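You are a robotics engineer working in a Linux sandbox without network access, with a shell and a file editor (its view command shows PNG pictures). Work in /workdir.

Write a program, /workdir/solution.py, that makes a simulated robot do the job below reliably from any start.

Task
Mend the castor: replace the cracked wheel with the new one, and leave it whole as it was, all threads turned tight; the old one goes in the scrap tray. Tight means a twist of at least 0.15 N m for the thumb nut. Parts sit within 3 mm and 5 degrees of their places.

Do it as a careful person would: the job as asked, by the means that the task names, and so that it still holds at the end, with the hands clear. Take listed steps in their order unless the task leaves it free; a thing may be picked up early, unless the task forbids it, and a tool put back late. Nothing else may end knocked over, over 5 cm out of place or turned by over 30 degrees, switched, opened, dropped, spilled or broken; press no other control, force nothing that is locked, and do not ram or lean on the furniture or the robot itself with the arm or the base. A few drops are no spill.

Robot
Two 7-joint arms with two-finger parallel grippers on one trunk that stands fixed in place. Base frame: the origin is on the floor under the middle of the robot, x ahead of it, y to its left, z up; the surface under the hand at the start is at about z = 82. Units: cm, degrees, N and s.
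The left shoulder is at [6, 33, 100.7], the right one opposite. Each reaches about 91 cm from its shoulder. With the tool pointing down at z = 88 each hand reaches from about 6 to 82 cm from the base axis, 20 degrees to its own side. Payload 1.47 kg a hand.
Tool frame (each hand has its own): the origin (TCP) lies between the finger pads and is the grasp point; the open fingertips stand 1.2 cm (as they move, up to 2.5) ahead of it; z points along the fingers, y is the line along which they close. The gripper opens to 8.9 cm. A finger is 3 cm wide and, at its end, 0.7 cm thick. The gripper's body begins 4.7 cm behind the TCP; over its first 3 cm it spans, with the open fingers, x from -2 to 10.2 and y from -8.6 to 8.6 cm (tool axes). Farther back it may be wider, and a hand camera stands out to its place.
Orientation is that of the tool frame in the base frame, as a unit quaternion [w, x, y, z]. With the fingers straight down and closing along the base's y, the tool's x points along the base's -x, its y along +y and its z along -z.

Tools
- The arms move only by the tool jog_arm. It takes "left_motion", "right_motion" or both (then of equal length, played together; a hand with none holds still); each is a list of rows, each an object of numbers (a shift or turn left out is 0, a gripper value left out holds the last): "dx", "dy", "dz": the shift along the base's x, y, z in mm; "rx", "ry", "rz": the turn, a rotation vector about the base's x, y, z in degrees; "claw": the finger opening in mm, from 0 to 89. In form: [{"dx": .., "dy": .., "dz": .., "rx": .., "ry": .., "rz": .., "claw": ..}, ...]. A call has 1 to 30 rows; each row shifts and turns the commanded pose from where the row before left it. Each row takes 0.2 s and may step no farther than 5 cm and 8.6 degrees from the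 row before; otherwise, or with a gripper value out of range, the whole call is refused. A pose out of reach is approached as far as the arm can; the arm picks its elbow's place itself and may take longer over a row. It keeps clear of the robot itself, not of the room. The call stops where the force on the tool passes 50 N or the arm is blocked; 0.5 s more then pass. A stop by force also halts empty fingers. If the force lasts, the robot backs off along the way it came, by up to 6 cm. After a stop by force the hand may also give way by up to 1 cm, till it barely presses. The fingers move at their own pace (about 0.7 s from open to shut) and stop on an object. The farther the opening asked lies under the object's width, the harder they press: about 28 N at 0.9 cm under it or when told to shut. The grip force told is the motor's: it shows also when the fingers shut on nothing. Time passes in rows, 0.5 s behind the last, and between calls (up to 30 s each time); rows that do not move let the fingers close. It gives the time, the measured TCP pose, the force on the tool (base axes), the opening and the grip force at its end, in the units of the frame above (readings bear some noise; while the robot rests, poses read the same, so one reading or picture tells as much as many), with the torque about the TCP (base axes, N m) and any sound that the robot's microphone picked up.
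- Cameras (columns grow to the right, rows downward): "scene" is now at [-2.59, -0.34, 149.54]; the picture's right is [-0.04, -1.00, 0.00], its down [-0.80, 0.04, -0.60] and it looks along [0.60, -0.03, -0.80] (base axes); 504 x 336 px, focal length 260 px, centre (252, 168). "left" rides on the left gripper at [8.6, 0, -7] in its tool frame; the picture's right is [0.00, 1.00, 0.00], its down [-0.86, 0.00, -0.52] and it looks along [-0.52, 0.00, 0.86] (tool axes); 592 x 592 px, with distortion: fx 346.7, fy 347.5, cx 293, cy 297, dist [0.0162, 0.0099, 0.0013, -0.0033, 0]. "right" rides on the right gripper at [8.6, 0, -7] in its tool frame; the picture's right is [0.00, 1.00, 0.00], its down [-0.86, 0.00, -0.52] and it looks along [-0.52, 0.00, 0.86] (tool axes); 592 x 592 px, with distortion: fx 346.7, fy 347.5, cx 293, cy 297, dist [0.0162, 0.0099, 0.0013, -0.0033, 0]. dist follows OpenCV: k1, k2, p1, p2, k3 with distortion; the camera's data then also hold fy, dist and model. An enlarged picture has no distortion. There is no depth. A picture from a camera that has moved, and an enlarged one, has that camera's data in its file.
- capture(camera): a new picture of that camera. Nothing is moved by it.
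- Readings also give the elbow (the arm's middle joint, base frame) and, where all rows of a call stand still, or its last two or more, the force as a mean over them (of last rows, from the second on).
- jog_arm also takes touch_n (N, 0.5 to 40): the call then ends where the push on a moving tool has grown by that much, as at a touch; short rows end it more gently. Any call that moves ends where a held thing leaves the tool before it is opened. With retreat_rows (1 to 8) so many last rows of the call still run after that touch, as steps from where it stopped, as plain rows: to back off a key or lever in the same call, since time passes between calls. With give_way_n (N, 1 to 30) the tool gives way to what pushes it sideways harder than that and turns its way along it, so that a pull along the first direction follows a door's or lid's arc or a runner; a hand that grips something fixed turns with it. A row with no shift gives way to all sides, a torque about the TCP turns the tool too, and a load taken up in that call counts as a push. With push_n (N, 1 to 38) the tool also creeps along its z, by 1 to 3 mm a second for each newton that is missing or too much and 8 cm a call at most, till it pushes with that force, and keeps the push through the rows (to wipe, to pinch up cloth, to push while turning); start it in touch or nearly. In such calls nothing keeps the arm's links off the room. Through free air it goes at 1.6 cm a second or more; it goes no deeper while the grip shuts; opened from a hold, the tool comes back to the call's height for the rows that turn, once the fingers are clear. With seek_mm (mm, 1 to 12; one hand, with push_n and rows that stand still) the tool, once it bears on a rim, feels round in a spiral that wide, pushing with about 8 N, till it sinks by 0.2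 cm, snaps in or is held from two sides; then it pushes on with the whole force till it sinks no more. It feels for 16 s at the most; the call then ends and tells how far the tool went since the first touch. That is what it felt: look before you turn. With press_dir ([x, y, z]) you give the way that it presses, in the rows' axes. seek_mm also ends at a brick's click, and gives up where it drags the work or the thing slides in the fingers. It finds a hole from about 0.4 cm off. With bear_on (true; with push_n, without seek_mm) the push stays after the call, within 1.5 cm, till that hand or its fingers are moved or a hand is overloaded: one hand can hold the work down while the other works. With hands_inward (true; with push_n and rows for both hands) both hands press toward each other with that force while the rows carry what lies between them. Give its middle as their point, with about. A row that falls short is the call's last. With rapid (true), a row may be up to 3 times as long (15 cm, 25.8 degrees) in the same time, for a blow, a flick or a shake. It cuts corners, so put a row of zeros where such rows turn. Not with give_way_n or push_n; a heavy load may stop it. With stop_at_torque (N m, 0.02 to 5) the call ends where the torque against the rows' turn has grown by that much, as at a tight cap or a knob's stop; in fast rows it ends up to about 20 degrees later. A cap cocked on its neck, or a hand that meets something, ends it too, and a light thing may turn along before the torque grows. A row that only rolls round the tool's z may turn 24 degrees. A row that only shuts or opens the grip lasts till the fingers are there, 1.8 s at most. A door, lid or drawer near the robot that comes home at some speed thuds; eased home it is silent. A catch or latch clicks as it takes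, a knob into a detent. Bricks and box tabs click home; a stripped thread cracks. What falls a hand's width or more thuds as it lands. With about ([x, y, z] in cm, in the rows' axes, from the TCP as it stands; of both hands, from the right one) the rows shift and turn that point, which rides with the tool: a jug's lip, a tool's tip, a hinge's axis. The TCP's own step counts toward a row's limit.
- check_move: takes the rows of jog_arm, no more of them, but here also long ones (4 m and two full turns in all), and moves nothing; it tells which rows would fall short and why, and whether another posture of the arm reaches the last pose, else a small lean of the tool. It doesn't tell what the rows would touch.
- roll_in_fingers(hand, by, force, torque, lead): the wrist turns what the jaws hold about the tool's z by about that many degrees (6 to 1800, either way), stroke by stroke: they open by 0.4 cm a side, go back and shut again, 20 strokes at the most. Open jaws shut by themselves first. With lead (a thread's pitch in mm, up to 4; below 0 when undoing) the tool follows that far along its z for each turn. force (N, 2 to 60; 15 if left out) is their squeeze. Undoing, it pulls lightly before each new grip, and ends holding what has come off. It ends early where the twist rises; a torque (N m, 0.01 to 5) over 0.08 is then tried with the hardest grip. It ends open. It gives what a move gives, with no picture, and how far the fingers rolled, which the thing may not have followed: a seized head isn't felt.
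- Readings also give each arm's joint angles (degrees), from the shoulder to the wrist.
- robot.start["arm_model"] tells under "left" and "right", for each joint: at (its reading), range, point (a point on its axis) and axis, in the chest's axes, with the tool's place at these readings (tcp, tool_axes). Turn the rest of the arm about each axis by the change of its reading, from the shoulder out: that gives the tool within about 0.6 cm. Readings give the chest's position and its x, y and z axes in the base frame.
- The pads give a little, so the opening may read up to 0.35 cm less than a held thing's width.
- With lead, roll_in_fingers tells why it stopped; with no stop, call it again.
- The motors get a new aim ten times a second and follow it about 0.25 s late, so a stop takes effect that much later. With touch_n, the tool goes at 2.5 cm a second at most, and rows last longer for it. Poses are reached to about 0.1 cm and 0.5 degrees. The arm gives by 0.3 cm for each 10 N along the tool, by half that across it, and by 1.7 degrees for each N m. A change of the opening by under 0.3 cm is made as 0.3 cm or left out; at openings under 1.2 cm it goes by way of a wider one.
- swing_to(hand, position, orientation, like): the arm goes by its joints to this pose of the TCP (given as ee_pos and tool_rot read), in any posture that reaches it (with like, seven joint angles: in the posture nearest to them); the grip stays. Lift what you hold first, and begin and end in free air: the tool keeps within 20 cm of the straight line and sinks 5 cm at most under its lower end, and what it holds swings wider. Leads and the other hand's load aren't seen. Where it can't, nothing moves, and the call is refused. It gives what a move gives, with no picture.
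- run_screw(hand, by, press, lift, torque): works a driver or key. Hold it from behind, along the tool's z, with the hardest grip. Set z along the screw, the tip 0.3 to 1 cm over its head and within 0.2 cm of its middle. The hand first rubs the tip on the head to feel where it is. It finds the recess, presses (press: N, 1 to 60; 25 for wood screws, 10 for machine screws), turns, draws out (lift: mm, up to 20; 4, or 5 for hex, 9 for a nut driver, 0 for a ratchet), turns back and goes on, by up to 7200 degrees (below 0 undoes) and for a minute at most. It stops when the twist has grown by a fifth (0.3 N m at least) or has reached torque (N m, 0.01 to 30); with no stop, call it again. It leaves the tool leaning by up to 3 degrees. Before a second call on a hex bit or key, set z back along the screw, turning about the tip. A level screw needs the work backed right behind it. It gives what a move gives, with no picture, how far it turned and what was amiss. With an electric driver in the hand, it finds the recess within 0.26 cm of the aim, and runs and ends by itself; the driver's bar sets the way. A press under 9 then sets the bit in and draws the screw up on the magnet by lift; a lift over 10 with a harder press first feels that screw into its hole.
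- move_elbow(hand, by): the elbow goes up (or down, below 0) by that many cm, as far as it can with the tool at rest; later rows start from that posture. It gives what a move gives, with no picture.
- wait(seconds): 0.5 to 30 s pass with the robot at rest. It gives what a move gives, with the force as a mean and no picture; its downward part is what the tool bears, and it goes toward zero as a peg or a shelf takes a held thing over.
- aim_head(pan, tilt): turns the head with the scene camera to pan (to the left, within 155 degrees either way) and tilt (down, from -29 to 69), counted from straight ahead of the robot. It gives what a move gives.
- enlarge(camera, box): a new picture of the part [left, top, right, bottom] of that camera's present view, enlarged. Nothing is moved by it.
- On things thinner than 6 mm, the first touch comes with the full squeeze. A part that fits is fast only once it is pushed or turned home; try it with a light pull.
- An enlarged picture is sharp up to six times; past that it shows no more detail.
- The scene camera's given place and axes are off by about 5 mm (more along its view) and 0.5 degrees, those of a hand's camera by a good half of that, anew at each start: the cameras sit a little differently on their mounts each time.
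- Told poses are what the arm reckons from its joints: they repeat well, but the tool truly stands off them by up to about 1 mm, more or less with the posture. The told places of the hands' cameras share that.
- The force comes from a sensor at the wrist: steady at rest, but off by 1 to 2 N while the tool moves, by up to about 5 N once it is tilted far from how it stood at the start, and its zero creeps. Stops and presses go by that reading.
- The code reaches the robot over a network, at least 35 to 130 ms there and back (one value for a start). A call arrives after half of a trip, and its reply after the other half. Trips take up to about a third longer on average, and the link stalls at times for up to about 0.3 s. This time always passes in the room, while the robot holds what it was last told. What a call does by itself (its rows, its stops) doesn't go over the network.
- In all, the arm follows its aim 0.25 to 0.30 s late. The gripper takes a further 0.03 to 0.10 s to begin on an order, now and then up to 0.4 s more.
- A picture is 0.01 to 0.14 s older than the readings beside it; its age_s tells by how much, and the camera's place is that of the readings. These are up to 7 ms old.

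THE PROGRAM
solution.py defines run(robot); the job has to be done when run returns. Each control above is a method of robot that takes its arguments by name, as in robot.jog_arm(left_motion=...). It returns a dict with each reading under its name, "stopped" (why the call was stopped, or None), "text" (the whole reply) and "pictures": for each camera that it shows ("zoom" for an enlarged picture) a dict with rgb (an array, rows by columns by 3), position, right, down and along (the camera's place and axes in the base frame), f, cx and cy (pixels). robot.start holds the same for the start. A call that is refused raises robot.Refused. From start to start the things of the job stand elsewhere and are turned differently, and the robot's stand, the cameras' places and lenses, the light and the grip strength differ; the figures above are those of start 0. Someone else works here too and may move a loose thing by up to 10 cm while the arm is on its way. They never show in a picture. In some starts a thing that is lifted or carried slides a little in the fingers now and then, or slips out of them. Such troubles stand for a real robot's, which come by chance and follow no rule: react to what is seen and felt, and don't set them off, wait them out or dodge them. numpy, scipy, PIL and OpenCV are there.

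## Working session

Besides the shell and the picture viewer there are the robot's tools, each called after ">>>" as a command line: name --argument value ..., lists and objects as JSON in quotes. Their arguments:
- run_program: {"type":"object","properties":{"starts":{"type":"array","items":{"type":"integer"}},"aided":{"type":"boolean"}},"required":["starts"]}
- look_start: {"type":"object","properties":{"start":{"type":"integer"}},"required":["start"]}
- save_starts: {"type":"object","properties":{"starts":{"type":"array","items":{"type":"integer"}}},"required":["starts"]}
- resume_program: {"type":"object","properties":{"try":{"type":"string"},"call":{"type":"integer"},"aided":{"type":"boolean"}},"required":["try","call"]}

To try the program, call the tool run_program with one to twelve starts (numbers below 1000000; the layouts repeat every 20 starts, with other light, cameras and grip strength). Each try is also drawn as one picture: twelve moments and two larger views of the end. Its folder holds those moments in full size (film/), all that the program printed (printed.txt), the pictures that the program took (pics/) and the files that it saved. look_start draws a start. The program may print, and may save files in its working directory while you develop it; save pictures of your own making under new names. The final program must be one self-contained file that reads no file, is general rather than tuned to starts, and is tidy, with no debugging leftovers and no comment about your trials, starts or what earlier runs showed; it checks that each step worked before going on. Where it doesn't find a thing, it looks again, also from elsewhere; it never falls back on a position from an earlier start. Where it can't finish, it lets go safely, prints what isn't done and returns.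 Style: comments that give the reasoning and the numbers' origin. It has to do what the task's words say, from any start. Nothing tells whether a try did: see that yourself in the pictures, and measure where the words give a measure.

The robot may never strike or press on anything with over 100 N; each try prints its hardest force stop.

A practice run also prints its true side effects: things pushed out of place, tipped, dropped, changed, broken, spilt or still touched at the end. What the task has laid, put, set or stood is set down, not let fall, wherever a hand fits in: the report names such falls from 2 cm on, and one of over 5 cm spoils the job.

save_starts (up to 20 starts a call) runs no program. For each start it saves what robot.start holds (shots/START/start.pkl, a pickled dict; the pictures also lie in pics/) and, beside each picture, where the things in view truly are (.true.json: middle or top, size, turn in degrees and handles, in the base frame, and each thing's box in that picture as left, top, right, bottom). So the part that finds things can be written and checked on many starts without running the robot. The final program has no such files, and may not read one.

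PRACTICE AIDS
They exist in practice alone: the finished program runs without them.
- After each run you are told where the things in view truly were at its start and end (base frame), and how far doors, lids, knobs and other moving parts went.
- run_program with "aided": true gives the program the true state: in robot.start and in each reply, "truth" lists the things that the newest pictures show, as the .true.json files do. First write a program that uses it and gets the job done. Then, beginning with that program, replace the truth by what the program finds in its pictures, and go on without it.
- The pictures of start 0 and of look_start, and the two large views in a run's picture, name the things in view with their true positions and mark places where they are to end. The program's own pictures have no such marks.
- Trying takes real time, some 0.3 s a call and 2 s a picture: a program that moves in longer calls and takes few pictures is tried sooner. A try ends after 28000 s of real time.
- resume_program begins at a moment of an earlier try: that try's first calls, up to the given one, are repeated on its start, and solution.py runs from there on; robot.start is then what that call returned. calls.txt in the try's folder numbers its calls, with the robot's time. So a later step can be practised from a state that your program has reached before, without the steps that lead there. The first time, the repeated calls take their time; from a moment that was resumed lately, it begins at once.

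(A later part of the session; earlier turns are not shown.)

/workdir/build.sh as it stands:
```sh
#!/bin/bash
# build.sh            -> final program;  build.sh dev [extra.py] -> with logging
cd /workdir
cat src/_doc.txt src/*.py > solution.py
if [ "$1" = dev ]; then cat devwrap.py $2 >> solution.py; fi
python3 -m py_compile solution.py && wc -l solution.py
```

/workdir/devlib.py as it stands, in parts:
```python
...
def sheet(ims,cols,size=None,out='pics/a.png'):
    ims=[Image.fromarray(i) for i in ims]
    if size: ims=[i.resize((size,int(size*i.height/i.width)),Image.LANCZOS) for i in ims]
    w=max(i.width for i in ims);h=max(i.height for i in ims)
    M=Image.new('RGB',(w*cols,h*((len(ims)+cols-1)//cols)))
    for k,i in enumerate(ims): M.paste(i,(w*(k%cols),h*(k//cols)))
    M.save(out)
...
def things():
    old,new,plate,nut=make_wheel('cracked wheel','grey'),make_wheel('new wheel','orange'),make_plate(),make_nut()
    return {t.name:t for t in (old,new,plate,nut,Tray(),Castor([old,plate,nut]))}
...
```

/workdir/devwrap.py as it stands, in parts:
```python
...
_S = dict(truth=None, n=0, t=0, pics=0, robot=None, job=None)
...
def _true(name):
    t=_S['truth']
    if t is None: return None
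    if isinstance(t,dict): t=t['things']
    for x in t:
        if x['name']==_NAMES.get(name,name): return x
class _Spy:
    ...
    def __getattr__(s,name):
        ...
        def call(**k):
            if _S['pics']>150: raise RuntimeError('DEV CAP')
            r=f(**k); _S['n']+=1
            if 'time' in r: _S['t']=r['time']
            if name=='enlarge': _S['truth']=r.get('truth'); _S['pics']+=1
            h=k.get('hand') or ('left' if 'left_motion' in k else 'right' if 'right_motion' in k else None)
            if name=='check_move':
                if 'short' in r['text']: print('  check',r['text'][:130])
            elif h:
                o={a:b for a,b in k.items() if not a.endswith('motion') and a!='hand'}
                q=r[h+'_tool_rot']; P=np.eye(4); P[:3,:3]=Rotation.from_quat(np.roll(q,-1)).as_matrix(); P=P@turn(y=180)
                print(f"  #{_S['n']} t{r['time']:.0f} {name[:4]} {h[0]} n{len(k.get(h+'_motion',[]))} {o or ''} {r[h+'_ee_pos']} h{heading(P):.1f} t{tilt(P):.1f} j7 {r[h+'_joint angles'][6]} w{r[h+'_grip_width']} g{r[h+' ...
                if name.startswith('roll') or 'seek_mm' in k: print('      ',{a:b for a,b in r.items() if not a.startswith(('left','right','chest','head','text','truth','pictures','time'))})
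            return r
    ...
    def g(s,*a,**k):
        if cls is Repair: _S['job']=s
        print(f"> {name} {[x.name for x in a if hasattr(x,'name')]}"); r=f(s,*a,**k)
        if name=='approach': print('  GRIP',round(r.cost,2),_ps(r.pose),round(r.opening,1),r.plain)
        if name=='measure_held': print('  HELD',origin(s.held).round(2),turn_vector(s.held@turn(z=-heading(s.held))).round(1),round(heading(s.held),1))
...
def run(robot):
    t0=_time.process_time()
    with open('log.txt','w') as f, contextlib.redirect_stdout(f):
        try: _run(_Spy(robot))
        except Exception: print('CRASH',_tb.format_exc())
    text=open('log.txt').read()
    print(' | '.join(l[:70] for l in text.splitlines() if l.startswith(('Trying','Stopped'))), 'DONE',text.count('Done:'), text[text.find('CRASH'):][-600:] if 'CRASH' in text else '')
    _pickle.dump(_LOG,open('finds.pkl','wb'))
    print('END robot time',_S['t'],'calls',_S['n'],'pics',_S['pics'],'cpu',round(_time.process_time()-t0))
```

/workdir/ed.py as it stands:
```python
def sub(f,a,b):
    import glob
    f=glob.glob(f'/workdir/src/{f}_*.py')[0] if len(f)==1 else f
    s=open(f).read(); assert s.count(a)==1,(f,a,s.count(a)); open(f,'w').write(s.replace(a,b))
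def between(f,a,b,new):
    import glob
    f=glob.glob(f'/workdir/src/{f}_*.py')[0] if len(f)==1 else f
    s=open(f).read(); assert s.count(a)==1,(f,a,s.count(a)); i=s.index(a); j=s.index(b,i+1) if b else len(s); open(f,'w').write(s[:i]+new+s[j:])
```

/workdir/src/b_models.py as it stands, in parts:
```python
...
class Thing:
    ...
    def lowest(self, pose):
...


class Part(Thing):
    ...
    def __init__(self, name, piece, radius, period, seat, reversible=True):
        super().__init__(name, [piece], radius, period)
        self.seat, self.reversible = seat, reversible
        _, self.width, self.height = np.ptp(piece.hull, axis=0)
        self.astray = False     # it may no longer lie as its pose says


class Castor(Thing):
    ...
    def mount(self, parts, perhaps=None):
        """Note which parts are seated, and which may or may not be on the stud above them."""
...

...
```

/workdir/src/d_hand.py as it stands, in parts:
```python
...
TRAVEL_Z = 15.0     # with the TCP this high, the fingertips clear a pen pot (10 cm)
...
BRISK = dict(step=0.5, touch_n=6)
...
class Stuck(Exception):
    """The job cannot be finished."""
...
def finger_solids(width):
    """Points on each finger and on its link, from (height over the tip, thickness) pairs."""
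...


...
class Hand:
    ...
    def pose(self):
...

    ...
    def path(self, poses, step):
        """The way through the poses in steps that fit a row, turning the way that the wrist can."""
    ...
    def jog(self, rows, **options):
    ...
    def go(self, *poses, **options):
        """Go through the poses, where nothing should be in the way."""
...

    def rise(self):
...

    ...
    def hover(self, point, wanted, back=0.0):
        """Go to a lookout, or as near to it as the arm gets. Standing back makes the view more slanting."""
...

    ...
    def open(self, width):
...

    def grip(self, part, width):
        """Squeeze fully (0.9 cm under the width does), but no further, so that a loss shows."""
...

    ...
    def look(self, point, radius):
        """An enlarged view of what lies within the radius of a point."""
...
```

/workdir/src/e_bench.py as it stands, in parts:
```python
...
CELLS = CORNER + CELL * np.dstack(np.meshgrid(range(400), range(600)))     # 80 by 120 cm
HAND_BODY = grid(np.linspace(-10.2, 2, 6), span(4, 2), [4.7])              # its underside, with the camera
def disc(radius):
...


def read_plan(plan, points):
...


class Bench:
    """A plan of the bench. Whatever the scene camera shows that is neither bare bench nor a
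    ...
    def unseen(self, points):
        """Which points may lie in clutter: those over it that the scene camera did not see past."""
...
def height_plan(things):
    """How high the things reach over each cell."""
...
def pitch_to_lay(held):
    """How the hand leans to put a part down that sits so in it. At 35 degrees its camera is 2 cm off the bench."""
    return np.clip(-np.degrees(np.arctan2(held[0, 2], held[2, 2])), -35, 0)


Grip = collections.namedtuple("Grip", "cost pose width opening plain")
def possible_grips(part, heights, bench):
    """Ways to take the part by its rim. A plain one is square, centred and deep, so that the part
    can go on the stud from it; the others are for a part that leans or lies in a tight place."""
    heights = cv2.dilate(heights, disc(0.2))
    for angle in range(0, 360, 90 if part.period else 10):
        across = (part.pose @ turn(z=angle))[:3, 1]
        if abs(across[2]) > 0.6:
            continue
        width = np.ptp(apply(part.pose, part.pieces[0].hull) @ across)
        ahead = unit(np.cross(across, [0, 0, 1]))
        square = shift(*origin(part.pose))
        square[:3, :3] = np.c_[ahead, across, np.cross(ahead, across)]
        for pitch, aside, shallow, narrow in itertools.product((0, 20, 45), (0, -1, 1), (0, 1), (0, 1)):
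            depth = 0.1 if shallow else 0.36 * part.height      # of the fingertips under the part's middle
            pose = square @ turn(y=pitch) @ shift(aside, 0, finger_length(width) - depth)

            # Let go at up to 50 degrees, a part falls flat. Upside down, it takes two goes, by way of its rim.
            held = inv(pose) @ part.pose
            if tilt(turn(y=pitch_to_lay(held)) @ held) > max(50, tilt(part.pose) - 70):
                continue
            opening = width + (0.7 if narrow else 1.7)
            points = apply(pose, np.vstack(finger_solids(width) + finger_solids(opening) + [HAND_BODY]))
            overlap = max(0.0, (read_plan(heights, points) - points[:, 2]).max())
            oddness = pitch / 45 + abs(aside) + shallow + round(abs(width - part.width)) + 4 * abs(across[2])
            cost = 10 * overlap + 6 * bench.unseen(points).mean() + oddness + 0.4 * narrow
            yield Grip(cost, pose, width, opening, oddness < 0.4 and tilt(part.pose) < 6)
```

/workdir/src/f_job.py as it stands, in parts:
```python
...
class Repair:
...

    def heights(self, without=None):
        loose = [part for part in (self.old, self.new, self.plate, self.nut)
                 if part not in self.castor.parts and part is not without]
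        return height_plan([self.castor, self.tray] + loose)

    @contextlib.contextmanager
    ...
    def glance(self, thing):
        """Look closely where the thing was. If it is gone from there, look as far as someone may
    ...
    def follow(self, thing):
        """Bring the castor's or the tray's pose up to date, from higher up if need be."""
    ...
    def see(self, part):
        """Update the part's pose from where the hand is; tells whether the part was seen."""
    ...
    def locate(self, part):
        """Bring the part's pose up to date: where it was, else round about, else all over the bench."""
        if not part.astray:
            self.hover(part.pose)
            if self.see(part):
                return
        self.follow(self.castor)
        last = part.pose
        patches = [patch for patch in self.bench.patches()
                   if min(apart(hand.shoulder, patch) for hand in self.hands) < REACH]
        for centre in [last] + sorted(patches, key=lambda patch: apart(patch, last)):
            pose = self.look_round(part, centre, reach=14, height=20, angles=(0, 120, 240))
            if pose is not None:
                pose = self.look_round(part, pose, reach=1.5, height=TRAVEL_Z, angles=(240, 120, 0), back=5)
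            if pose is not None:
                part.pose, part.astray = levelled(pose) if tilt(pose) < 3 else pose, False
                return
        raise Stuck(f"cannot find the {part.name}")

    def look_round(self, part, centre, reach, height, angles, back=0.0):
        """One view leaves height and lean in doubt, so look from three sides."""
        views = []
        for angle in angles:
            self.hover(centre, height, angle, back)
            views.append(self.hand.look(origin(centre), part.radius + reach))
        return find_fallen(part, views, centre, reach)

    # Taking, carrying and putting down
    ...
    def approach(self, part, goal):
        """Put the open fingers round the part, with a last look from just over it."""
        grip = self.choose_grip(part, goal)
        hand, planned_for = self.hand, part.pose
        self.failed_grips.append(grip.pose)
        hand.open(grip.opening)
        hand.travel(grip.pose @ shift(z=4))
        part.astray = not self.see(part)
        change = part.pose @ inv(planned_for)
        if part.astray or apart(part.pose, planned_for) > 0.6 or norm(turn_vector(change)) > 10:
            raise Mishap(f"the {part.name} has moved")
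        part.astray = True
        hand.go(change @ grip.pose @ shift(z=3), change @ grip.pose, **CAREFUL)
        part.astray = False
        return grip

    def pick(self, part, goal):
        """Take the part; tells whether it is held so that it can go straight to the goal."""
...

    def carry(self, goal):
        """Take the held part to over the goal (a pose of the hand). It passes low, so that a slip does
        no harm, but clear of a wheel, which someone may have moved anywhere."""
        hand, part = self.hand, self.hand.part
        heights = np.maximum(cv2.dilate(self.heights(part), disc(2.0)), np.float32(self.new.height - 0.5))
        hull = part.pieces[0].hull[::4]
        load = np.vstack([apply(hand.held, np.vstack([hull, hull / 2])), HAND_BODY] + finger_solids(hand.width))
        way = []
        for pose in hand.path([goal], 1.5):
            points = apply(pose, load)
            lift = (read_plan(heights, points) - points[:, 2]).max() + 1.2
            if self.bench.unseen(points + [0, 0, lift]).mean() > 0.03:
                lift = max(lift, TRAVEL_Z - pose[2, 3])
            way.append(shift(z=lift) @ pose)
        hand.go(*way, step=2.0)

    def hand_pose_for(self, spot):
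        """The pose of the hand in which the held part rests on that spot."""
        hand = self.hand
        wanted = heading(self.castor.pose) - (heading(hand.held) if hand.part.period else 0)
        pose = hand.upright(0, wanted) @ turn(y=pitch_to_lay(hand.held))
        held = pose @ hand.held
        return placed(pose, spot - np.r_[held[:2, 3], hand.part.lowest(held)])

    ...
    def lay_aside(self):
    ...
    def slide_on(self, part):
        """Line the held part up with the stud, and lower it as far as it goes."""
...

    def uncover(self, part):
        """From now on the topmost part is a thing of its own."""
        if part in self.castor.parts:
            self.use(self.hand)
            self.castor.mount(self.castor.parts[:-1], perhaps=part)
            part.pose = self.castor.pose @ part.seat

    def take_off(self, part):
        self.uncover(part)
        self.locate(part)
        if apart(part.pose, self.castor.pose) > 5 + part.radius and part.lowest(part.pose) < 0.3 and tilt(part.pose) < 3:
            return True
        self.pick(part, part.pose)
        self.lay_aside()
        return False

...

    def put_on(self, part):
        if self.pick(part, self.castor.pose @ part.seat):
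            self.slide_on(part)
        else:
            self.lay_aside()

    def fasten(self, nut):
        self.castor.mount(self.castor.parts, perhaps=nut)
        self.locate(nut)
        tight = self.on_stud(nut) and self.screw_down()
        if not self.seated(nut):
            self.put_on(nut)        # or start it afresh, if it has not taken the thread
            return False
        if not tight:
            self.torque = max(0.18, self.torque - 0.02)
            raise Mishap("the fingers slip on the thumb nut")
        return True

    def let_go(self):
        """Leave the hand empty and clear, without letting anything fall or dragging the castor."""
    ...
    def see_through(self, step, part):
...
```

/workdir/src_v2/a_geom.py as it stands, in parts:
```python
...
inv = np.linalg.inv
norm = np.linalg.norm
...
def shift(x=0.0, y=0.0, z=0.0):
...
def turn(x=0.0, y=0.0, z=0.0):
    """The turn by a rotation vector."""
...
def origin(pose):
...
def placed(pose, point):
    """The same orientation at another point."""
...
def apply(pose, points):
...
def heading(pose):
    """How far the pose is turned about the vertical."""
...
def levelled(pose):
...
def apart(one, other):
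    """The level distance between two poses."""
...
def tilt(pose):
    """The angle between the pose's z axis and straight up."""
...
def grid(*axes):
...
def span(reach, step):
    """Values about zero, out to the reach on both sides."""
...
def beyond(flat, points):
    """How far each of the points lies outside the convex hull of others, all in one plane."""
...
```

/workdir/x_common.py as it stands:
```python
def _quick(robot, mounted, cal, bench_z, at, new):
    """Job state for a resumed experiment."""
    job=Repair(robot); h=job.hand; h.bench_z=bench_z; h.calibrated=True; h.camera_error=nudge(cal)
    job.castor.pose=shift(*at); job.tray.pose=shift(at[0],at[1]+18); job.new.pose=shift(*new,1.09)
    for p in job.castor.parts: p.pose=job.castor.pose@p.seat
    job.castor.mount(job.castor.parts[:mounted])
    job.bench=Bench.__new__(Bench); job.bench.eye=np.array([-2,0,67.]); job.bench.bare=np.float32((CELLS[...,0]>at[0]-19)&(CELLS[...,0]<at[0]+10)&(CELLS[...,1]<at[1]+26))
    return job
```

View /workdir/pics/a.png

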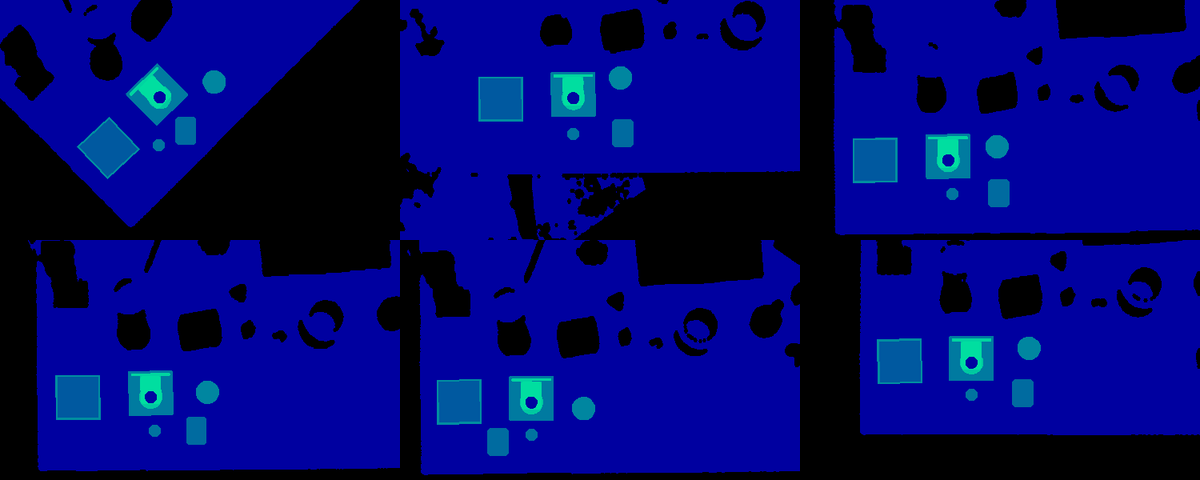

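```bash
cd /workdir && grep -E "#14[3-4] " runs/029_start9/log.txt | cut -c1-100; sed -i "s/if _S\['pics'\]>150/if _S['pics']>_S.get('cap',150)/" devwrap.py; cat > x.py <<'E'
CAL=[-0.36,-0.08,-0.24,0.21,0.28,0.14]; BZ=81.991; NUT=(32.76,-8.05)
FIRST=0
def _run(robot):
    _S['cap']=900
    job=_quick(robot,0,CAL,BZ,(42.85,-8.13),(43,-8)); h=job.hand; castor=job.castor; nut=job.nut
    castor.mount([job.new,job.plate],perhaps=nut); job.bench.bare=np.float32((CELLS[...,0]>25)&(CELLS[...,0]<53)&(CELLS[...,1]<18))
    job.old.pose=shift(43,10,1.5); nut.pose=shift(*NUT,.75); job.follow(castor); job.locate(nut)
    T=[]
    for i in range(6):
        T+=[('B',(-4.0+.55*i,.1),6.2 if i<3 else 7.3,(1,0)),('C',(2.6,-3.7+.22*i),6.2,(0,1))]
    T+=[('A',(-4.0+.55*i,.1),8.,(1,0)) for i in range(6)]
    for k,(name,xy,z,u) in list(enumerate(T))[FIRST:]:
        for att in range(8):
            try:
                if job.pick(nut,castor.pose@nut.seat):
                    h=job.hand; g=castor.pose@shift(xy[0]-u[0]*.6,xy[1]-u[1]*.6,z+.74)@shift(*-origin(h.held))
                    h.go(placed(h.pose,np.r_[h.pose[:2,3],11.5]),placed(g,np.r_[g[:2,3],11.5]),g); break
                job.lay_aside()
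            except Mishap as m: print('Trying',m); job.let_go()
            job.locate(nut)
        else: return
        h.part=None; r=dict(dx=3*u[0],dy=3*u[1]); h.jog([r,dict(r,claw=38),r]); h.rise(); robot.wait(seconds=2); h.open(8.9)
        job.hover(castor.pose,25); h.look(origin(castor.pose),30); x=_true('thumb nut')
        open('traj.txt','a').write(f"{k} {name} {np.round(xy,1)} {z} prev attempts {att} -> {x and (np.array(x['centre'])-origin(castor.pose)-[0,0,82]).round(1)} {x and x['tilt']}\n")
        if x and x['centre'][2]<50: return
        nut.astray=True; job.locate(nut)
E
./build.sh dev "x_common.py x.py"
```

```text
  #144 t436 jog_ r n4  [32.7, -8.05, 97.04] h1.1 t0.3 j7 -142.8 w8.88 g0.1 F[0.2, -0.1, -0.2]  
1492 solution.py
```

>>> resume_program --try "029_start9" --call 144 --aided true

```text
start 9: the program ran to its end; ended at 977 s after 203 calls; force stops 0; side effects: none; picture: runs/033_start9/film.png
truly, at the start (base frame, cm): wheel middle [40.2, -31.2, 83.1], turned -85.0 degrees; black cover plate middle [44.8, -8.0, 87.3], turned -90.0 degrees; thumb nut middle [43.0, -8.0, 88.5], turned -90.0 degrees; cracked wheel middle [43.0, -8.0, 85.8], turned -90.0 degrees; scrap top [43.0, 10.0, 82.4], turned -90.0 degrees; scrap tray middle [43.0, 10.0, 83.2], turned -90.0 degrees; castor housing middle [44.0, -8.0, 85.4], turned -90.0 degrees; pen pot middle [58.0, -4.0, 86.9], turned 90.0 degrees; silver binder clip arm middle [58.9, -32.3, 83.4], turned to -0.0 degrees (shut 0.0, open 30.0); black binder clip arm middle [57.1, -39.7, 83.4], turned to -0.0 degrees (shut 0.0, open 30.0); sharpener crank middle [68.0, 17.6, 93.2], turned to 0.0 degrees (shut 0.0, open 360.0); sponge middle [58.0, -20.0, 83.6];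 silver binder clip middle [59.0, -33.2, 82.7], turned -170.0 degrees; black binder clip middle [56.3, -40.0, 82.7], turned 110.0 degrees; masking tape middle [60.0, -50.0, 83.2], turned 90.0 degrees; white marking chalk middle [67.8, -30.1, 82.3], turned 115.0 degrees
truly, at the end (base frame, cm): wheel middle [42.9, -8.1, 85.8], turned -82.0 degrees; black cover plate middle [44.6, -8.1, 87.3], turned -89.0 degrees; thumb nut middle [37.9, 4.2, 82.7], turned -87.0 degrees; cracked wheel middle [44.7, 10.3, 83.5], turned -90.0 degrees; scrap top [44.6, 10.6, 82.4], turned -89.0 degrees; scrap tray middle [44.6, 10.6, 83.2], turned -89.0 degrees; castor housing middle [43.9, -8.1, 85.4], turned -89.0 degrees; pen pot middle [58.0, -4.0, 86.9], turned 90.0 degrees; sponge middle [58.0, -20.0, 83.6]; sharpener crank middle [68.0, 17.6, 93.2], turned to 0.0 degrees (shut 0.0, open 360.0); black binder clip arm middle [57.1, -39.7, 83.4], turned to -0.0 degrees (shut 0.0, open 30.0); black binder clip middle [56.3, -40.0, 82.7], turned 110.0 degrees; silver binder clip arm middle [58.9, -32.3, 83.4], turned to -0.0 degrees (shut 0.0, open 30.0)
truly, parts that move: silver binder clip arm turns from 0 (shut) to 30 (open) degrees: -0 at the start, -0 to -0 on the way, -0 at the end; black binder clip arm turns from 0 (shut) to 30 (open) degrees: -0 at the start, -0 to -0 on the way, -0 at the end; sharpener crank turns from 0 (shut) to 360 (open) degrees: 0 at the start, 0 to 0 on the way, 0 at the end
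Trying the thumb nut is not between the fingers | Trying the left hand fell short (stopped in row 7 (left hand): the for | Trying the left hand fell short (stopped in row 10 (left hand): the fo | Trying the left hand fell short (stopped in row 11 (left hand): the fo | Trying the left hand fell short (stopped in row 13 (left hand): the fo | Trying the left hand fell short (stopped in row 7 (left hand): the for | Trying the left hand fell short (stopped in row 14 (left hand): the fo | Trying the left hand fell short (stopped in row 8 (left hand): the for DONE 0 
END robot time 977.4 calls 201 pics 71 cpu 186
```

```bash
cd /workdir && cat runs/033_start9/traj.txt; grep FACE runs/033_start9/log.txt | awk 'NR%2==0' | sed 's/h[-0-9.]* //g; s/other \[[^]]*\]/o/' | cut -c7-100
```

```text
 [37.87, 4.36, 0.79] t179.3 0.696 o t1.4 0.628 true 180
 [37.98, 4.45, 0.72] t179.4 0.503 o t1.8 0.455 true 180
 [38.01, 4.37, 0.74] t179.6 0.672 o t1.0 0.613 true None
 [38.02, 4.4, 0.73] t179.6 0.633 o t0.7 0.574 true None
 [38.07, 4.31, 0.75] t179.6 0.608 o t0.4 0.549 true 180
 [38.01, 4.24, 0.73] t179.5 0.631 o t1.2 0.572 true 180
 [38.02, 4.24, 0.71] t179.7 0.542 o t0.4 0.496 true 180
 [38.02, 4.24, 0.71] t179.9 0.578 o t0.5 0.525 true 180cat: runs/033_start9/traj.txt: No such file or directory
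```

```bash
cd /workdir && grep -E "^  #|GRIP|FACE|Trying" runs/033_start9/log.txt | sed -n '3,9p' | cut -c1-135; grep -A6 "^> approach" runs/033_start9/log.txt | grep "stopped" | cut -c1-125 | head -4; python3 - <<'E'
exec(open('devlib.py').read())
fs=sorted(glob.glob('runs/033_start9/pics/*zoom.png'),key=lambda f:int(os.path.basename(f).split('_')[0])); print(len(fs))
sheet([np.array(Image.open(fs[i]).convert('RGB')) for i in (1,2,4)],3,400)
E
```

```text
  #6 t442 jog_ r n1  [32.71, -8.09, 97.04] h1.5 t0.5 j7 -142.7 w4.51 g0.1 F[0.2, 0.2, 0.0]  
  #7 t443 jog_ r n1  [32.85, -8.0, 97.04] h-2.1 t0.5 j7 -139.6 w4.51 g0.2 F[0.6, 0.4, 0.0]  
  #8 t447 jog_ r n17 {'touch_n': 6} [32.62, -8.04, 88.67] h-2.1 t0.3 j7 -138.2 w4.51 g0.0 F[0.3, -0.1, 0.0]  
  #10 t451 jog_ r n16 {'touch_n': 4} [32.79, -8.05, 84.72] h-2.6 t0.4 j7 -136.7 w4.51 g0.1 F[0.1, 0.1, -0.1]  
  GRIP 0.03 [32.76, -8.04, 2.74] h-1.9 t0.0 4.5 True
  #11 t452 jog_ r n1  [32.79, -8.05, 84.72] h-2.6 t0.4 j7 -136.7 w2.75 g28.1 F[0.2, 0.5, 0.2]  
  #12 t454 jog_ r n6  [38.26, -8.09, 91.47] h1.4 t0.3 j7 -145.4 w1.43 g0.0 F[0.0, 0.1, -0.1] stopped in row 6 (right hand): the held th
  #34 t514 jog_ l n30 {'touch_n': 3} [35.02, -9.37, 84.46] h-0.0 t0.1 j7 -126.3 w2.81 g0.1 F[0.6, 0.4, -0.3] stopped in row 2
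  #74 t611 jog_ l n16 {'touch_n': 4} [35.68, 4.96, 86.49] h164.5 t44.9 j7 126.4 w4.51 g0.1 F[0.5, 0.4, -0.6] stopped in row 1
Trying the left hand fell short (stopped in row 10 (left hand): the force on the tool changed by as much as was asked; the co
  #96 t675 jog_ l n16 {'touch_n': 4} [35.93, 4.76, 86.32] h165.2 t45.2 j7 69.6 w4.51 g0.0 F[0.6, 0.0, -0.6] stopped in row 11
71
```

View /workdir/pics/a.png

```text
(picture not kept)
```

```bash
cd /workdir && python3 - <<'E'
exec(open('ed.py').read())
if 'stays_wrong' not in open('src/e_bench.py').read():
    between('e','            # Let go at up to 50 degrees',None,'''            # Let go at up to 50 degrees, a part falls flat. Upside down, it takes two goes, by way of its rim.
            held = inv(pose) @ part.pose
            stays_wrong = tilt(turn(y=pitch_to_lay(held)) @ held) > max(50, tilt(part.pose) - 70)
            opening = width + (0.7 if narrow else 1.7)
            points = apply(pose, np.vstack(finger_solids(width) + finger_solids(opening) + [HAND_BODY]))
            overlap = max(0.0, (read_plan(heights, points) - points[:, 2]).max())
            oddness = pitch / 45 + abs(aside) + shallow + round(abs(width - part.width)) + 4 * abs(across[2])
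            cost = 10 * overlap + 6 * bench.unseen(points).mean() + oddness + 0.4 * narrow + 4 * stays_wrong
            yield Grip(cost, pose, width, opening, oddness < 0.4 and tilt(part.pose) < 6)
''')
    sub('e','''    return np.clip(-np.degrees(np.arctan2(held[0, 2], held[2, 2])), -35, 0)''',
'''    lean = np.degrees(np.arctan2(held[0, 2], held[2, 2]))
    return 0.0 if lean > 145 else np.clip(-lean, -35, 0)    # beyond that it could not be stood on its rim''')
    sub('f','''    def heights(self, without=None):
        loose = [part for part in (self.old, self.new, self.plate, self.nut)
                 if part not in self.castor.parts and part is not without]
        return height_plan([self.castor, self.tray] + loose)
''','''    def loose_things(self, without=None):
        return [thing for thing in (self.tray, self.old, self.new, self.plate, self.nut)
                if thing not in self.castor.parts and thing is not without]

    def heights(self, without=None):
        return height_plan([self.castor] + self.loose_things(without))
''')
    sub('f','''                part.pose, part.astray = levelled(pose) if tilt(pose) < 3 else pose, False
                return
        raise Stuck(f"cannot find the {part.name}")
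''','''                part.pose, part.astray = levelled(pose) if tilt(pose) < 3 else pose, False
                self.check_neighbours(part)
                return
        raise Stuck(f"cannot find the {part.name}")

    def check_neighbours(self, part):
        """The fingers may have to pass close by them, and they may have been moved as well."""
        for thing in self.loose_things(part):
            if apart(thing.pose, part.pose) < thing.radius + part.radius + 5:
                self.hover(thing.pose)
                self.glance(thing)
''')
s=open('x.py').read().replace("g); break","g,step=1); break").replace("11.5","10.6"); open('x.py','w').write(s)
E
./build.sh dev "x_common.py x.py"
```

```text
1502 solution.py
```

>>> resume_program --try "029_start9" --call 144 --aided true

```text
start 9: the program ran to its end; ended at 1460 s after 419 calls; force stops 0; side effects: none; picture: runs/034_start9/film.png
truly, at the start (base frame, cm): wheel middle [40.2, -31.2, 83.1], turned -85.0 degrees; black cover plate middle [44.8, -8.0, 87.3], turned -90.0 degrees; thumb nut middle [43.0, -8.0, 88.5], turned -90.0 degrees; cracked wheel middle [43.0, -8.0, 85.8], turned -90.0 degrees; scrap top [43.0, 10.0, 82.4], turned -90.0 degrees; scrap tray middle [43.0, 10.0, 83.2], turned -90.0 degrees; castor housing middle [44.0, -8.0, 85.4], turned -90.0 degrees; pen pot middle [58.0, -4.0, 86.9], turned 90.0 degrees; silver binder clip arm middle [58.9, -32.3, 83.4], turned to -0.0 degrees (shut 0.0, open 30.0); black binder clip arm middle [57.1, -39.7, 83.4], turned to -0.0 degrees (shut 0.0, open 30.0); sharpener crank middle [68.0, 17.6, 93.2], turned to 0.0 degrees (shut 0.0, open 360.0); sponge middle [58.0, -20.0, 83.6]; silver binder clip middle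 [59.0, -33.2, 82.7], turned -170.0 degrees; black binder clip middle [56.3, -40.0, 82.7], turned 110.0 degrees; masking tape middle [60.0, -50.0, 83.2], turned 90.0 degrees; white marking chalk middle [67.8, -30.1, 82.3], turned 115.0 degrees
truly, at the end (base frame, cm): wheel middle [42.9, -8.1, 85.8], turned -82.0 degrees; black cover plate middle [44.6, -8.0, 87.7], turned -85.0 degrees; thumb nut middle [35.5, -9.1, 82.7], turned -4.0 degrees; cracked wheel middle [43.1, 10.0, 83.5], turned -94.0 degrees; scrap top [43.0, 10.0, 82.4], turned -90.0 degrees; castor housing middle [43.9, -8.1, 85.4], turned -89.0 degrees; scrap tray middle [43.0, 10.0, 83.2], turned -90.0 degrees; pen pot middle [58.0, -4.0, 86.9], turned 90.0 degrees; sponge middle [58.0, -20.0, 83.6]; black binder clip arm middle [57.1, -39.7, 83.4], turned to -0.0 degrees (shut 0.0, open 30.0); black binder clip middle [56.3, -40.0, 82.7], turned 110.0 degrees
truly, parts that move: silver binder clip arm turns from 0 (shut) to 30 (open) degrees: -0 at the start, -0 to -0 on the way, -0 at the end; black binder clip arm turns from 0 (shut) to 30 (open) degrees: -0 at the start, -0 to -0 on the way, -0 at the end; sharpener crank turns from 0 (shut) to 360 (open) degrees: 0 at the start, 0 to 0 on the way, 0 at the end
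Trying the right hand fell short (stopped in row 17 (right hand): the  | Trying the right hand fell short (stopped in row 11 (right hand): the  | Trying the thumb nut has moved | Trying the thumb nut has moved | Trying the right hand fell short (stopped in row 10 (right hand): the  | Trying the thumb nut has moved | Trying the right hand fell short (stopped in row 11 (right hand): the  | Trying the right hand fell short (stopped in row 11 (right hand): the  | Trying the thumb nut has moved | Trying the thumb nut is not between the fingers DONE 0 
END robot time 1460.1 calls 417 pics 142 cpu 374
```

```bash
cd /workdir && cat runs/034_start9/traj.txt; grep FACE runs/034_start9/log.txt | awk 'NR%2==0' | sed 's/h[-0-9.]* //g; s/ot.* \[[^]]*\]/o/' | cut -c7-100
```

```text
0 B [-4.   0.1] 6.2 prev attempts 0 -> [-4.1 -0.1  2.5] 0
1 C [ 2.6 -3.7] 6.2 prev attempts 1 -> [ 2.8 -3.9  2.5] 0
2 B [-3.4  0.1] 6.2 prev attempts 4 -> [-14.2   0.5   0.7] 0
3 C [ 2.6 -3.5] 6.2 prev attempts 0 -> [ 2.7 -3.7  2.5] 0
 [38.66, -8.21, 2.51] t0.2 0.634 o t179.7 0.55 true 0
 [45.56, -12.0, 2.5] t0.7 0.556 o t179.3 0.52 true 0
 [45.55, -11.99, 2.53] t0.8 0.569 o t179.1 0.542 true 0
 [45.56, -12.0, 2.5] t0.8 0.574 o t179.3 0.534 true 0
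 [45.6, -12.03, 2.56] t1.9 0.426 o t176.5 0.403 true 0
 [35.46, -8.9, 0.77] t1.1 0.759 o t178.6 0.696 true 0
 [28.63, -7.67, 0.76] t1.0 0.77 o t178.7 0.698 true 0
 [45.52, -11.92, 2.55] t0.9 0.587 o t179.1 0.546 true 0
 [45.5, -11.92, 2.55] t1.3 0.555 o t178.6 0.525 true 0
 [45.52, -11.91, 2.55] t1.0 0.569 o t179.0 0.541 true 0
 [45.52, -11.89, 2.54] t0.7 0.578 o t179.3 0.539 true 0
 [45.51, -11.9, 2.54] t0.6 0.549 o t179.0 0.519 true 0
 [45.52, -11.91, 2.56] t0.8 0.567 o t179.0 0.531 true 0
 [45.53, -11.95, 2.59] t0.7 0.5 o t179.4 0.453 true 0
 [35.35, -9.29, 0.74] t1.4 0.728 o t178.2 0.678 true 0
 [35.49, -9.13, 0.76] t0.8 0.747 o t178.6 0.681 true 0
```

```bash
cd /workdir && grep -E -B3 "^Trying|GRIP" runs/034_start9/log.txt | grep -E "stopped|GRIP|None|moved" | sed 's/ j7 [-0-9.]*//; s/(right hand.*//; s/jog_ //' | cut -c1-130 | grep -v "^Trying a"
```

```text
  GRIP 0.03 [32.76, -8.04, 2.74] h-2.2 t0.0 4.5 True
  GRIP 1.02 [37.66, -8.18, 4.5] h-1.6 t0.0 4.5 False
  GRIP 0.01 [34.79, -9.47, 2.74] h2.5 t0.0 4.5 True
  #81 t607 r n17 {'touch_n': 4} [45.56, -13.92, 86.84] h-89.4 t19.8 w3.51 g0.0 F[0.1, -0.9, -0.8] stopped in row 17 
Trying the right hand fell short (stopped in row 17 
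  #104 t669 r n17 {'touch_n': 4} [45.53, -12.98, 88.95] h86.8 t0.2 w3.56 g0.0 F[-0.1, -0.3, 0.0] stopped in row 11 
Trying the right hand fell short (stopped in row 11 
  find thumb nut [level] v[126] n81: None s0.00 0.1s TRUE [45.6, -12.0, 2.5] tilt 0
  find thumb nut [level] v[127] n1931: None s0.00 0.1s TRUE [45.6, -12.0, 2.5] tilt 0
Trying the thumb nut has moved
  #149 t786 r n17 {'touch_n': 4} [45.32, -13.84, 86.75] h-91.4 t20.0 w3.51 g0.6 F[1.5, -2.2, -1.5] stopped in row 17 
  GRIP 12.48 [45.47, -13.79, 4.5] h-94.2 t20.0 3.5 False
  GRIP 0.01 [35.46, -8.9, 2.76] h-0.5 t0.0 4.5 True
  GRIP 0.22 [28.63, -7.67, 2.75] h5.3 t0.0 4.5 True
  find thumb nut [level] v[231] n81: None s0.00 0.1s TRUE [45.6, -11.9, 2.5] tilt 0
  find thumb nut [level] v[232] n1849: None s0.00 0.2s TRUE [45.6, -11.9, 2.5] tilt 0
Trying the thumb nut has moved
  #255 t1044 r n16 {'touch_n': 4} [45.59, -12.85, 89.0] h90.5 t0.1 w3.48 g0.0 F[-0.4, -0.2, -0.2] stopped in row 10 
Trying the right hand fell short (stopped in row 10 
  find thumb nut [level] v[277] n81: None s0.00 0.1s TRUE [45.6, -11.9, 2.5] tilt 0
  find thumb nut [level] v[278] n1848: None s0.00 0.2s TRUE [45.6, -11.9, 2.5] tilt 0
Trying the thumb nut has moved
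  #301 t1164 r n17 {'touch_n': 4} [45.48, -12.88, 88.97] h86.6 t0.2 w3.48 g0.0 F[0.3, -0.4, -0.2] stopped in row 11 
Trying the right hand fell short (stopped in row 11 
  #325 t1231 r n17 {'touch_n': 4} [45.38, -12.92, 88.96] h87.2 t0.4 w3.51 g0.1 F[0.1, -0.4, -0.2] stopped in row 11 
Trying the right hand fell short (stopped in row 11 
  find thumb nut [level] v[349] n56: None s0.00 0.1s TRUE [45.6, -11.9, 2.5] tilt 0
  find thumb nut [level] v[350] n1045: None s0.00 0.2s TRUE [45.6, -11.9, 2.5] tilt 0
Trying the thumb nut has moved
  GRIP 11.56 [45.44, -13.72, 4.54] h-92.7 t20.0 3.5 False
  GRIP 0.03 [35.35, -9.29, 2.73] h-1.9 t0.0 4.5 True
  #401 t1420 r n15  [35.36, -9.29, 89.99] h-3.6 t0.4 w1.4 g0.1 F[0.3, -0.1, -0.8] stopped in row 6 
```

```bash
cd /workdir && python3 - <<'E'
exec(open('ed.py').read())
sub('b','''        self.astray = False     # it may no longer lie as its pose says
''','''        faces = grid(span(radius, 0.35), span(radius, 0.35), [-self.height / 2, self.height / 2])
        self.faces = faces[beyond(piece.hull[:, :2], faces[:, :2]) < 0.1]
        self.astray = False     # it may no longer lie as its pose says
''')
between('f','    def carry(self, goal):','    def hand_pose_for','''    def detour(self, goal):
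        """The nut comes to the stud, and leaves it, by the plate's side. If it fell on the tyre in
        front, it would bounce towards the bench's edge."""
        start, end = (origin(inv(self.castor.pose) @ pose @ self.hand.held)[:2] for pose in (self.hand.pose, goal))
        near, far = sorted((start, end), key=norm)
        if self.hand.part is not self.nut or norm(near) > 1:
            return []
        bearing = np.degrees(np.arctan2(far[1], far[0]))
        arc = [placed(goal, origin(self.castor.pose @ turn(z=angle) @ shift(self.castor.radius)))
               for angle in np.linspace(bearing, np.copysign(75, bearing), 4)]
        return arc if near is end else arc[::-1]

    def carry(self, goal):
        """Take the held part to over the goal (a pose of the hand). It passes 0.5 cm over things, so that
        a slip does least harm, and always clear of a wheel, which someone may have moved anywhere."""
        hand, part = self.hand, self.hand.part
        heights = np.maximum(cv2.dilate(self.heights(part), disc(0.8)), np.float32(self.new.height))
        load = np.vstack([apply(hand.held, part.faces), HAND_BODY] + finger_solids(hand.width))
        way = []
        for pose in hand.path(self.detour(goal) + [goal], 0.4):
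            points = apply(pose, load)
            lift = (read_plan(heights, points) - points[:, 2]).max() + 0.5
            if self.bench.unseen(points + [0, 0, lift]).mean() > 0.03:
                lift = max(lift, TRAVEL_Z - pose[2, 3])
            way.append(shift(z=lift) @ pose)
        hand.go(*way, **BRISK)

''')
sub('f','''        part.astray = not self.see(part)
        change = part.pose @ inv(planned_for)
''','''        part.astray = not self.see(part) and grip.plain     # in a tight place it may just be hidden
        change = part.pose @ inv(planned_for)
''')
between('f','    def put_on(self, part):','    def fasten','''    def put_on(self, part):
        lay_free = self.lies_free(part)
        if self.pick(part, self.castor.pose @ part.seat) and lay_free:
            self.slide_on(part)
            return

        # Fishing it out may have unseated the part below, so see to that before starting afresh.
        self.lay_aside()
        for below in self.castor.parts[-1:]:
            self.uncover(below)
            self.see_through(self.fit, below)

''')
sub('f','''        if apart(part.pose, self.castor.pose) > 5 + part.radius and part.lowest(part.pose) < 0.3 and tilt(part.pose) < 3:
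            return True''','''        if self.lies_free(part):
            return True''')
sub('f','''    def uncover(self, part):''','''    def lies_free(self, part):
        """Flat on the bench, and off the castor's base."""
        return (apart(part.pose, self.castor.pose) > 5 + part.radius
                and part.lowest(part.pose) < 0.3 and tilt(part.pose) < 3)

    def uncover(self, part):''')
sub('e','''    heights = cv2.dilate(heights, disc(0.2))
''','''    plans = heights, cv2.dilate(heights, disc(0.2))
''')
between('e','            opening = width + (0.7 if narrow else 1.7)',None,'''            opening = width + (0.6 if narrow else 1.7)
            points = apply(pose, np.vstack(finger_solids(width) + finger_solids(opening) + [HAND_BODY]))
            clash = np.mean([read_plan(plan, points) > points[:, 2] for plan in plans])
            oddness = pitch / 45 + abs(aside) + shallow + round(abs(width - part.width)) + 4 * abs(across[2])
            cost = 40 * np.sqrt(clash) + 6 * bench.unseen(points).mean() + oddness + 0.4 * narrow + 4 * stays_wrong
            yield Grip(cost, pose, width, opening, oddness < 0.4 and tilt(part.pose) < 6)
''')
E
cat > t15.py <<'E'
exec(open('devlib.py').read())
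T=things(); c=T['castor']; c.pose=shift(45,0); tr=T['scrap tray']; tr.pose=shift(45,18)
b=Bench.__new__(Bench); b.bare=np.ones(CELLS.shape[:2],'f4'); b.eye=np.array([-2,0,67.])
nut,pl,w=T['thumb nut'],T['cover plate'],T['new wheel']
for part,mounted,p in [(nut,2,shift(2.8,-3.9,2.47)),(nut,2,shift(1.2,-4.05,2.47)),(nut,2,shift(-4.2,0,2.47)),(nut,2,shift(2.5,0,6.45)),(nut,2,shift(-5,11.4,.75)@turn(x=180)),(nut,2,shift(-9,0,.75)@turn(x=180)),(nut,2,shift(-9,0,1.41)@turn(x=90)),(nut,2,shift(-9,0,.7)),(nut,2,nut.seat),(nut,2,shift(0,4,3.13)@turn(x=90)),
  (pl,1,pl.seat),(pl,1,shift(-11,0,.36)),(pl,1,shift(0,-7,1.3)@turn(x=25)),(pl,1,shift(1,-4.2,4)@turn(x=65)),(pl,1,shift(0,8.2,.4)),(w,0,w.seat),(w,0,shift(0,9,1.09)),(w,0,shift(0,9,2.8)@turn(x=90)),(w,0,shift(0,-3.6,3.3)@turn(x=12)),(w,0,shift(0,11.3,2.7)@turn(x=35))]:
    c.mount([w,pl][:mounted]); part.pose=c.pose@p; t=time.time()
    G=sorted(possible_grips(part,height_plan([c,tr]),b),key=lambda g:g.cost); g=G[0]
    print(part.name[:5],origin(p).round(1),round(tilt(p)),f'cost {g.cost:.1f} h{heading(g.pose):.0f} t{tilt(g.pose):.0f} open+{g.opening-g.width:.1f}',origin(inv(g.pose)@part.pose).round(1),g.plain)
E
python3 t15.py
```

```text
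thumb [ 2.8 -3.9  2.5] 0 cost 7.0 h90 t0 open+0.6 [ 1.  0. -2.] False
thumb [ 1.2 -4.   2.5] 0 cost 1.0 h80 t0 open+1.7 [ 1.  0. -2.] False
thumb [-4.2  0.   2.5] 0 cost 1.0 h0 t0 open+1.7 [ 1.  0. -2.] False
thumb [2.5 0.  6.4] 0 cost 0.0 h0 t0 open+1.7 [ 0.  0. -2.] True
thumb [-5.  11.4  0.8] 180 cost 3.6 h70 t45 open+1.7 [ 1.  0. -2.] False
thumb [-9.   0.   0.8] 180 cost 2.0 h110 t45 open+1.7 [ 1.  0. -2.] False
thumb [-9.   0.   1.4] 90 cost 0.4 h-90 t20 open+1.7 [-0.  0. -2.] False
thumb [-9.   0.   0.7] 0 cost 0.0 h0 t0 open+1.7 [ 0.  0. -2.] True
thumb [0.  0.  6.5] 0 cost 0.0 h0 t0 open+1.7 [ 0.  0. -2.] True
thumb [0.  4.  3.1] 90 cost 1.4 h-90 t20 open+1.7 [ 1.  0. -2.] False
cover [1.8 0.  5.3] 0 cost 0.0 h0 t0 open+1.7 [ 0.  0. -2.] True
cover [-11.    0.    0.4] 0 cost 0.0 h0 t0 open+1.7 [ 0.  0. -2.] True
cover [ 0.  -7.   1.3] 25 cost 3.0 h90 t0 open+1.7 [ 1.   0.  -1.6] False
cover [ 1.  -4.2  4. ] 65 cost 7.2 h-90 t0 open+0.6 [-1.   0.  -1.6] False
cover [0.  8.2 0.4] 0 cost 2.0 h-90 t0 open+1.7 [ 0.   0.  -1.6] False
new w [0.  0.  3.8] 0 cost 0.0 h0 t0 open+1.7 [ 0.   0.  -1.4] True
new w [0.  9.  1.1] 0 cost 0.0 h70 t0 open+1.7 [ 0.  -0.  -1.4] True
new w [0.  9.  2.8] 90 cost 0.4 h-90 t20 open+1.7 [ 0.   0.  -1.4] False
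new w [ 0.  -3.6  3.3] 12 cost 0.3 h-110 t4 open+1.7 [ 0.  -0.  -1.4] False
new w [ 0.  11.3  2.7] 35 cost 1.0 h90 t0 open+1.7 [ 0.   0.  -2.1] False
```

```bash
cd /workdir && cat > stress.py <<'E'

# practice only: let go of each part at a random point of its way, to exercise the recovery
_S['cap']=420
_D=dict(left=None,rng=None,budget=0,step=None,pending=None)
_st=Repair.see_through
def _st2(s,step,part):
    if _D['rng'] is None: _D['rng']=np.random.default_rng(int(abs(sum(s.robot.start['left_ee_pos'])*1000))+SEED)
    key=(step.__name__,part.name)
    if key not in _D: _D[key]=1; _D['budget']=BUDGET[part.name]
    return _st(s,step,part)
Repair.see_through=_st2
_g=Hand.grip
def _g2(s,part,width):
    _D['left']=None; _g(s,part,width)
    if _D['budget']>0: _D['left']=_D['rng'].uniform(1,{'thumb nut':28,'cover plate':20}.get(part.name,20))
Hand.grip=_g2
_j=Hand.jog
def _j2(s,rows,**o):
    if s.part and _D['left'] is not None and o.get('touch_n')==6:
        for i,r in enumerate(rows):
            _D['left']-=norm([r.get(k,0) for k in ('dx','dy','dz')])/10
            if _D['left']<0:
                i=min(i,27); rows=rows[:i]+[dict(rows[i],claw=min(89,10*s.width+8))]+rows[i+1:i+2]
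                _D['left']=None; _D['budget']-=1; part=s.part
                try: _j(s,rows,**o); return _j(s,[{'claw':10*s.empty_width}])
                finally: _D['pending']=(part,origin(inv(_S['job'].castor.pose)@part.pose).round(1))
    return _j(s,rows,**o)
Hand.jog=_j2
_lr=Repair.look_round
def _lr2(s,part,*a,**k):
    p=_lr(s,part,*a,**k); x=_true(part.name)
    if _D['pending'] and _D['pending'][0] is part:
        print('DROP',part.name,_D['pending'][1].tolist(),'->',x and apply(inv(s.castor.pose),np.array(x['centre'])-[0,0,82]).round(1).tolist(),x and x['tilt'],'found' if p is not None else 'NOTFOUND'); _D['pending']=None
    if x and x['centre'][2]<50: raise Stuck('LOST')
    return p
Repair.look_round=_lr2
SEED=0; BUDGET={'thumb nut':2,'cover plate':1,'cracked wheel':2,'new wheel':2}
E
python3 - <<'E'
exec(open('ed.py').read())
s=open('devwrap.py').read()
if 'Counter' not in s:
    sub('devwrap.py',"""print(' | '.join(l[:70] for l in text.splitlines() if l.startswith(('Trying','Stopped'))),""","""print(' | '.join(f'{n}x {l}' for l,n in collections.Counter(l.replace('Trying again: the ','')[:42] for l in text.splitlines() if l.startswith(('Trying','Stopped'))).items()),""")
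E
./build.sh dev stress.py
```

```text
1529 solution.py
```

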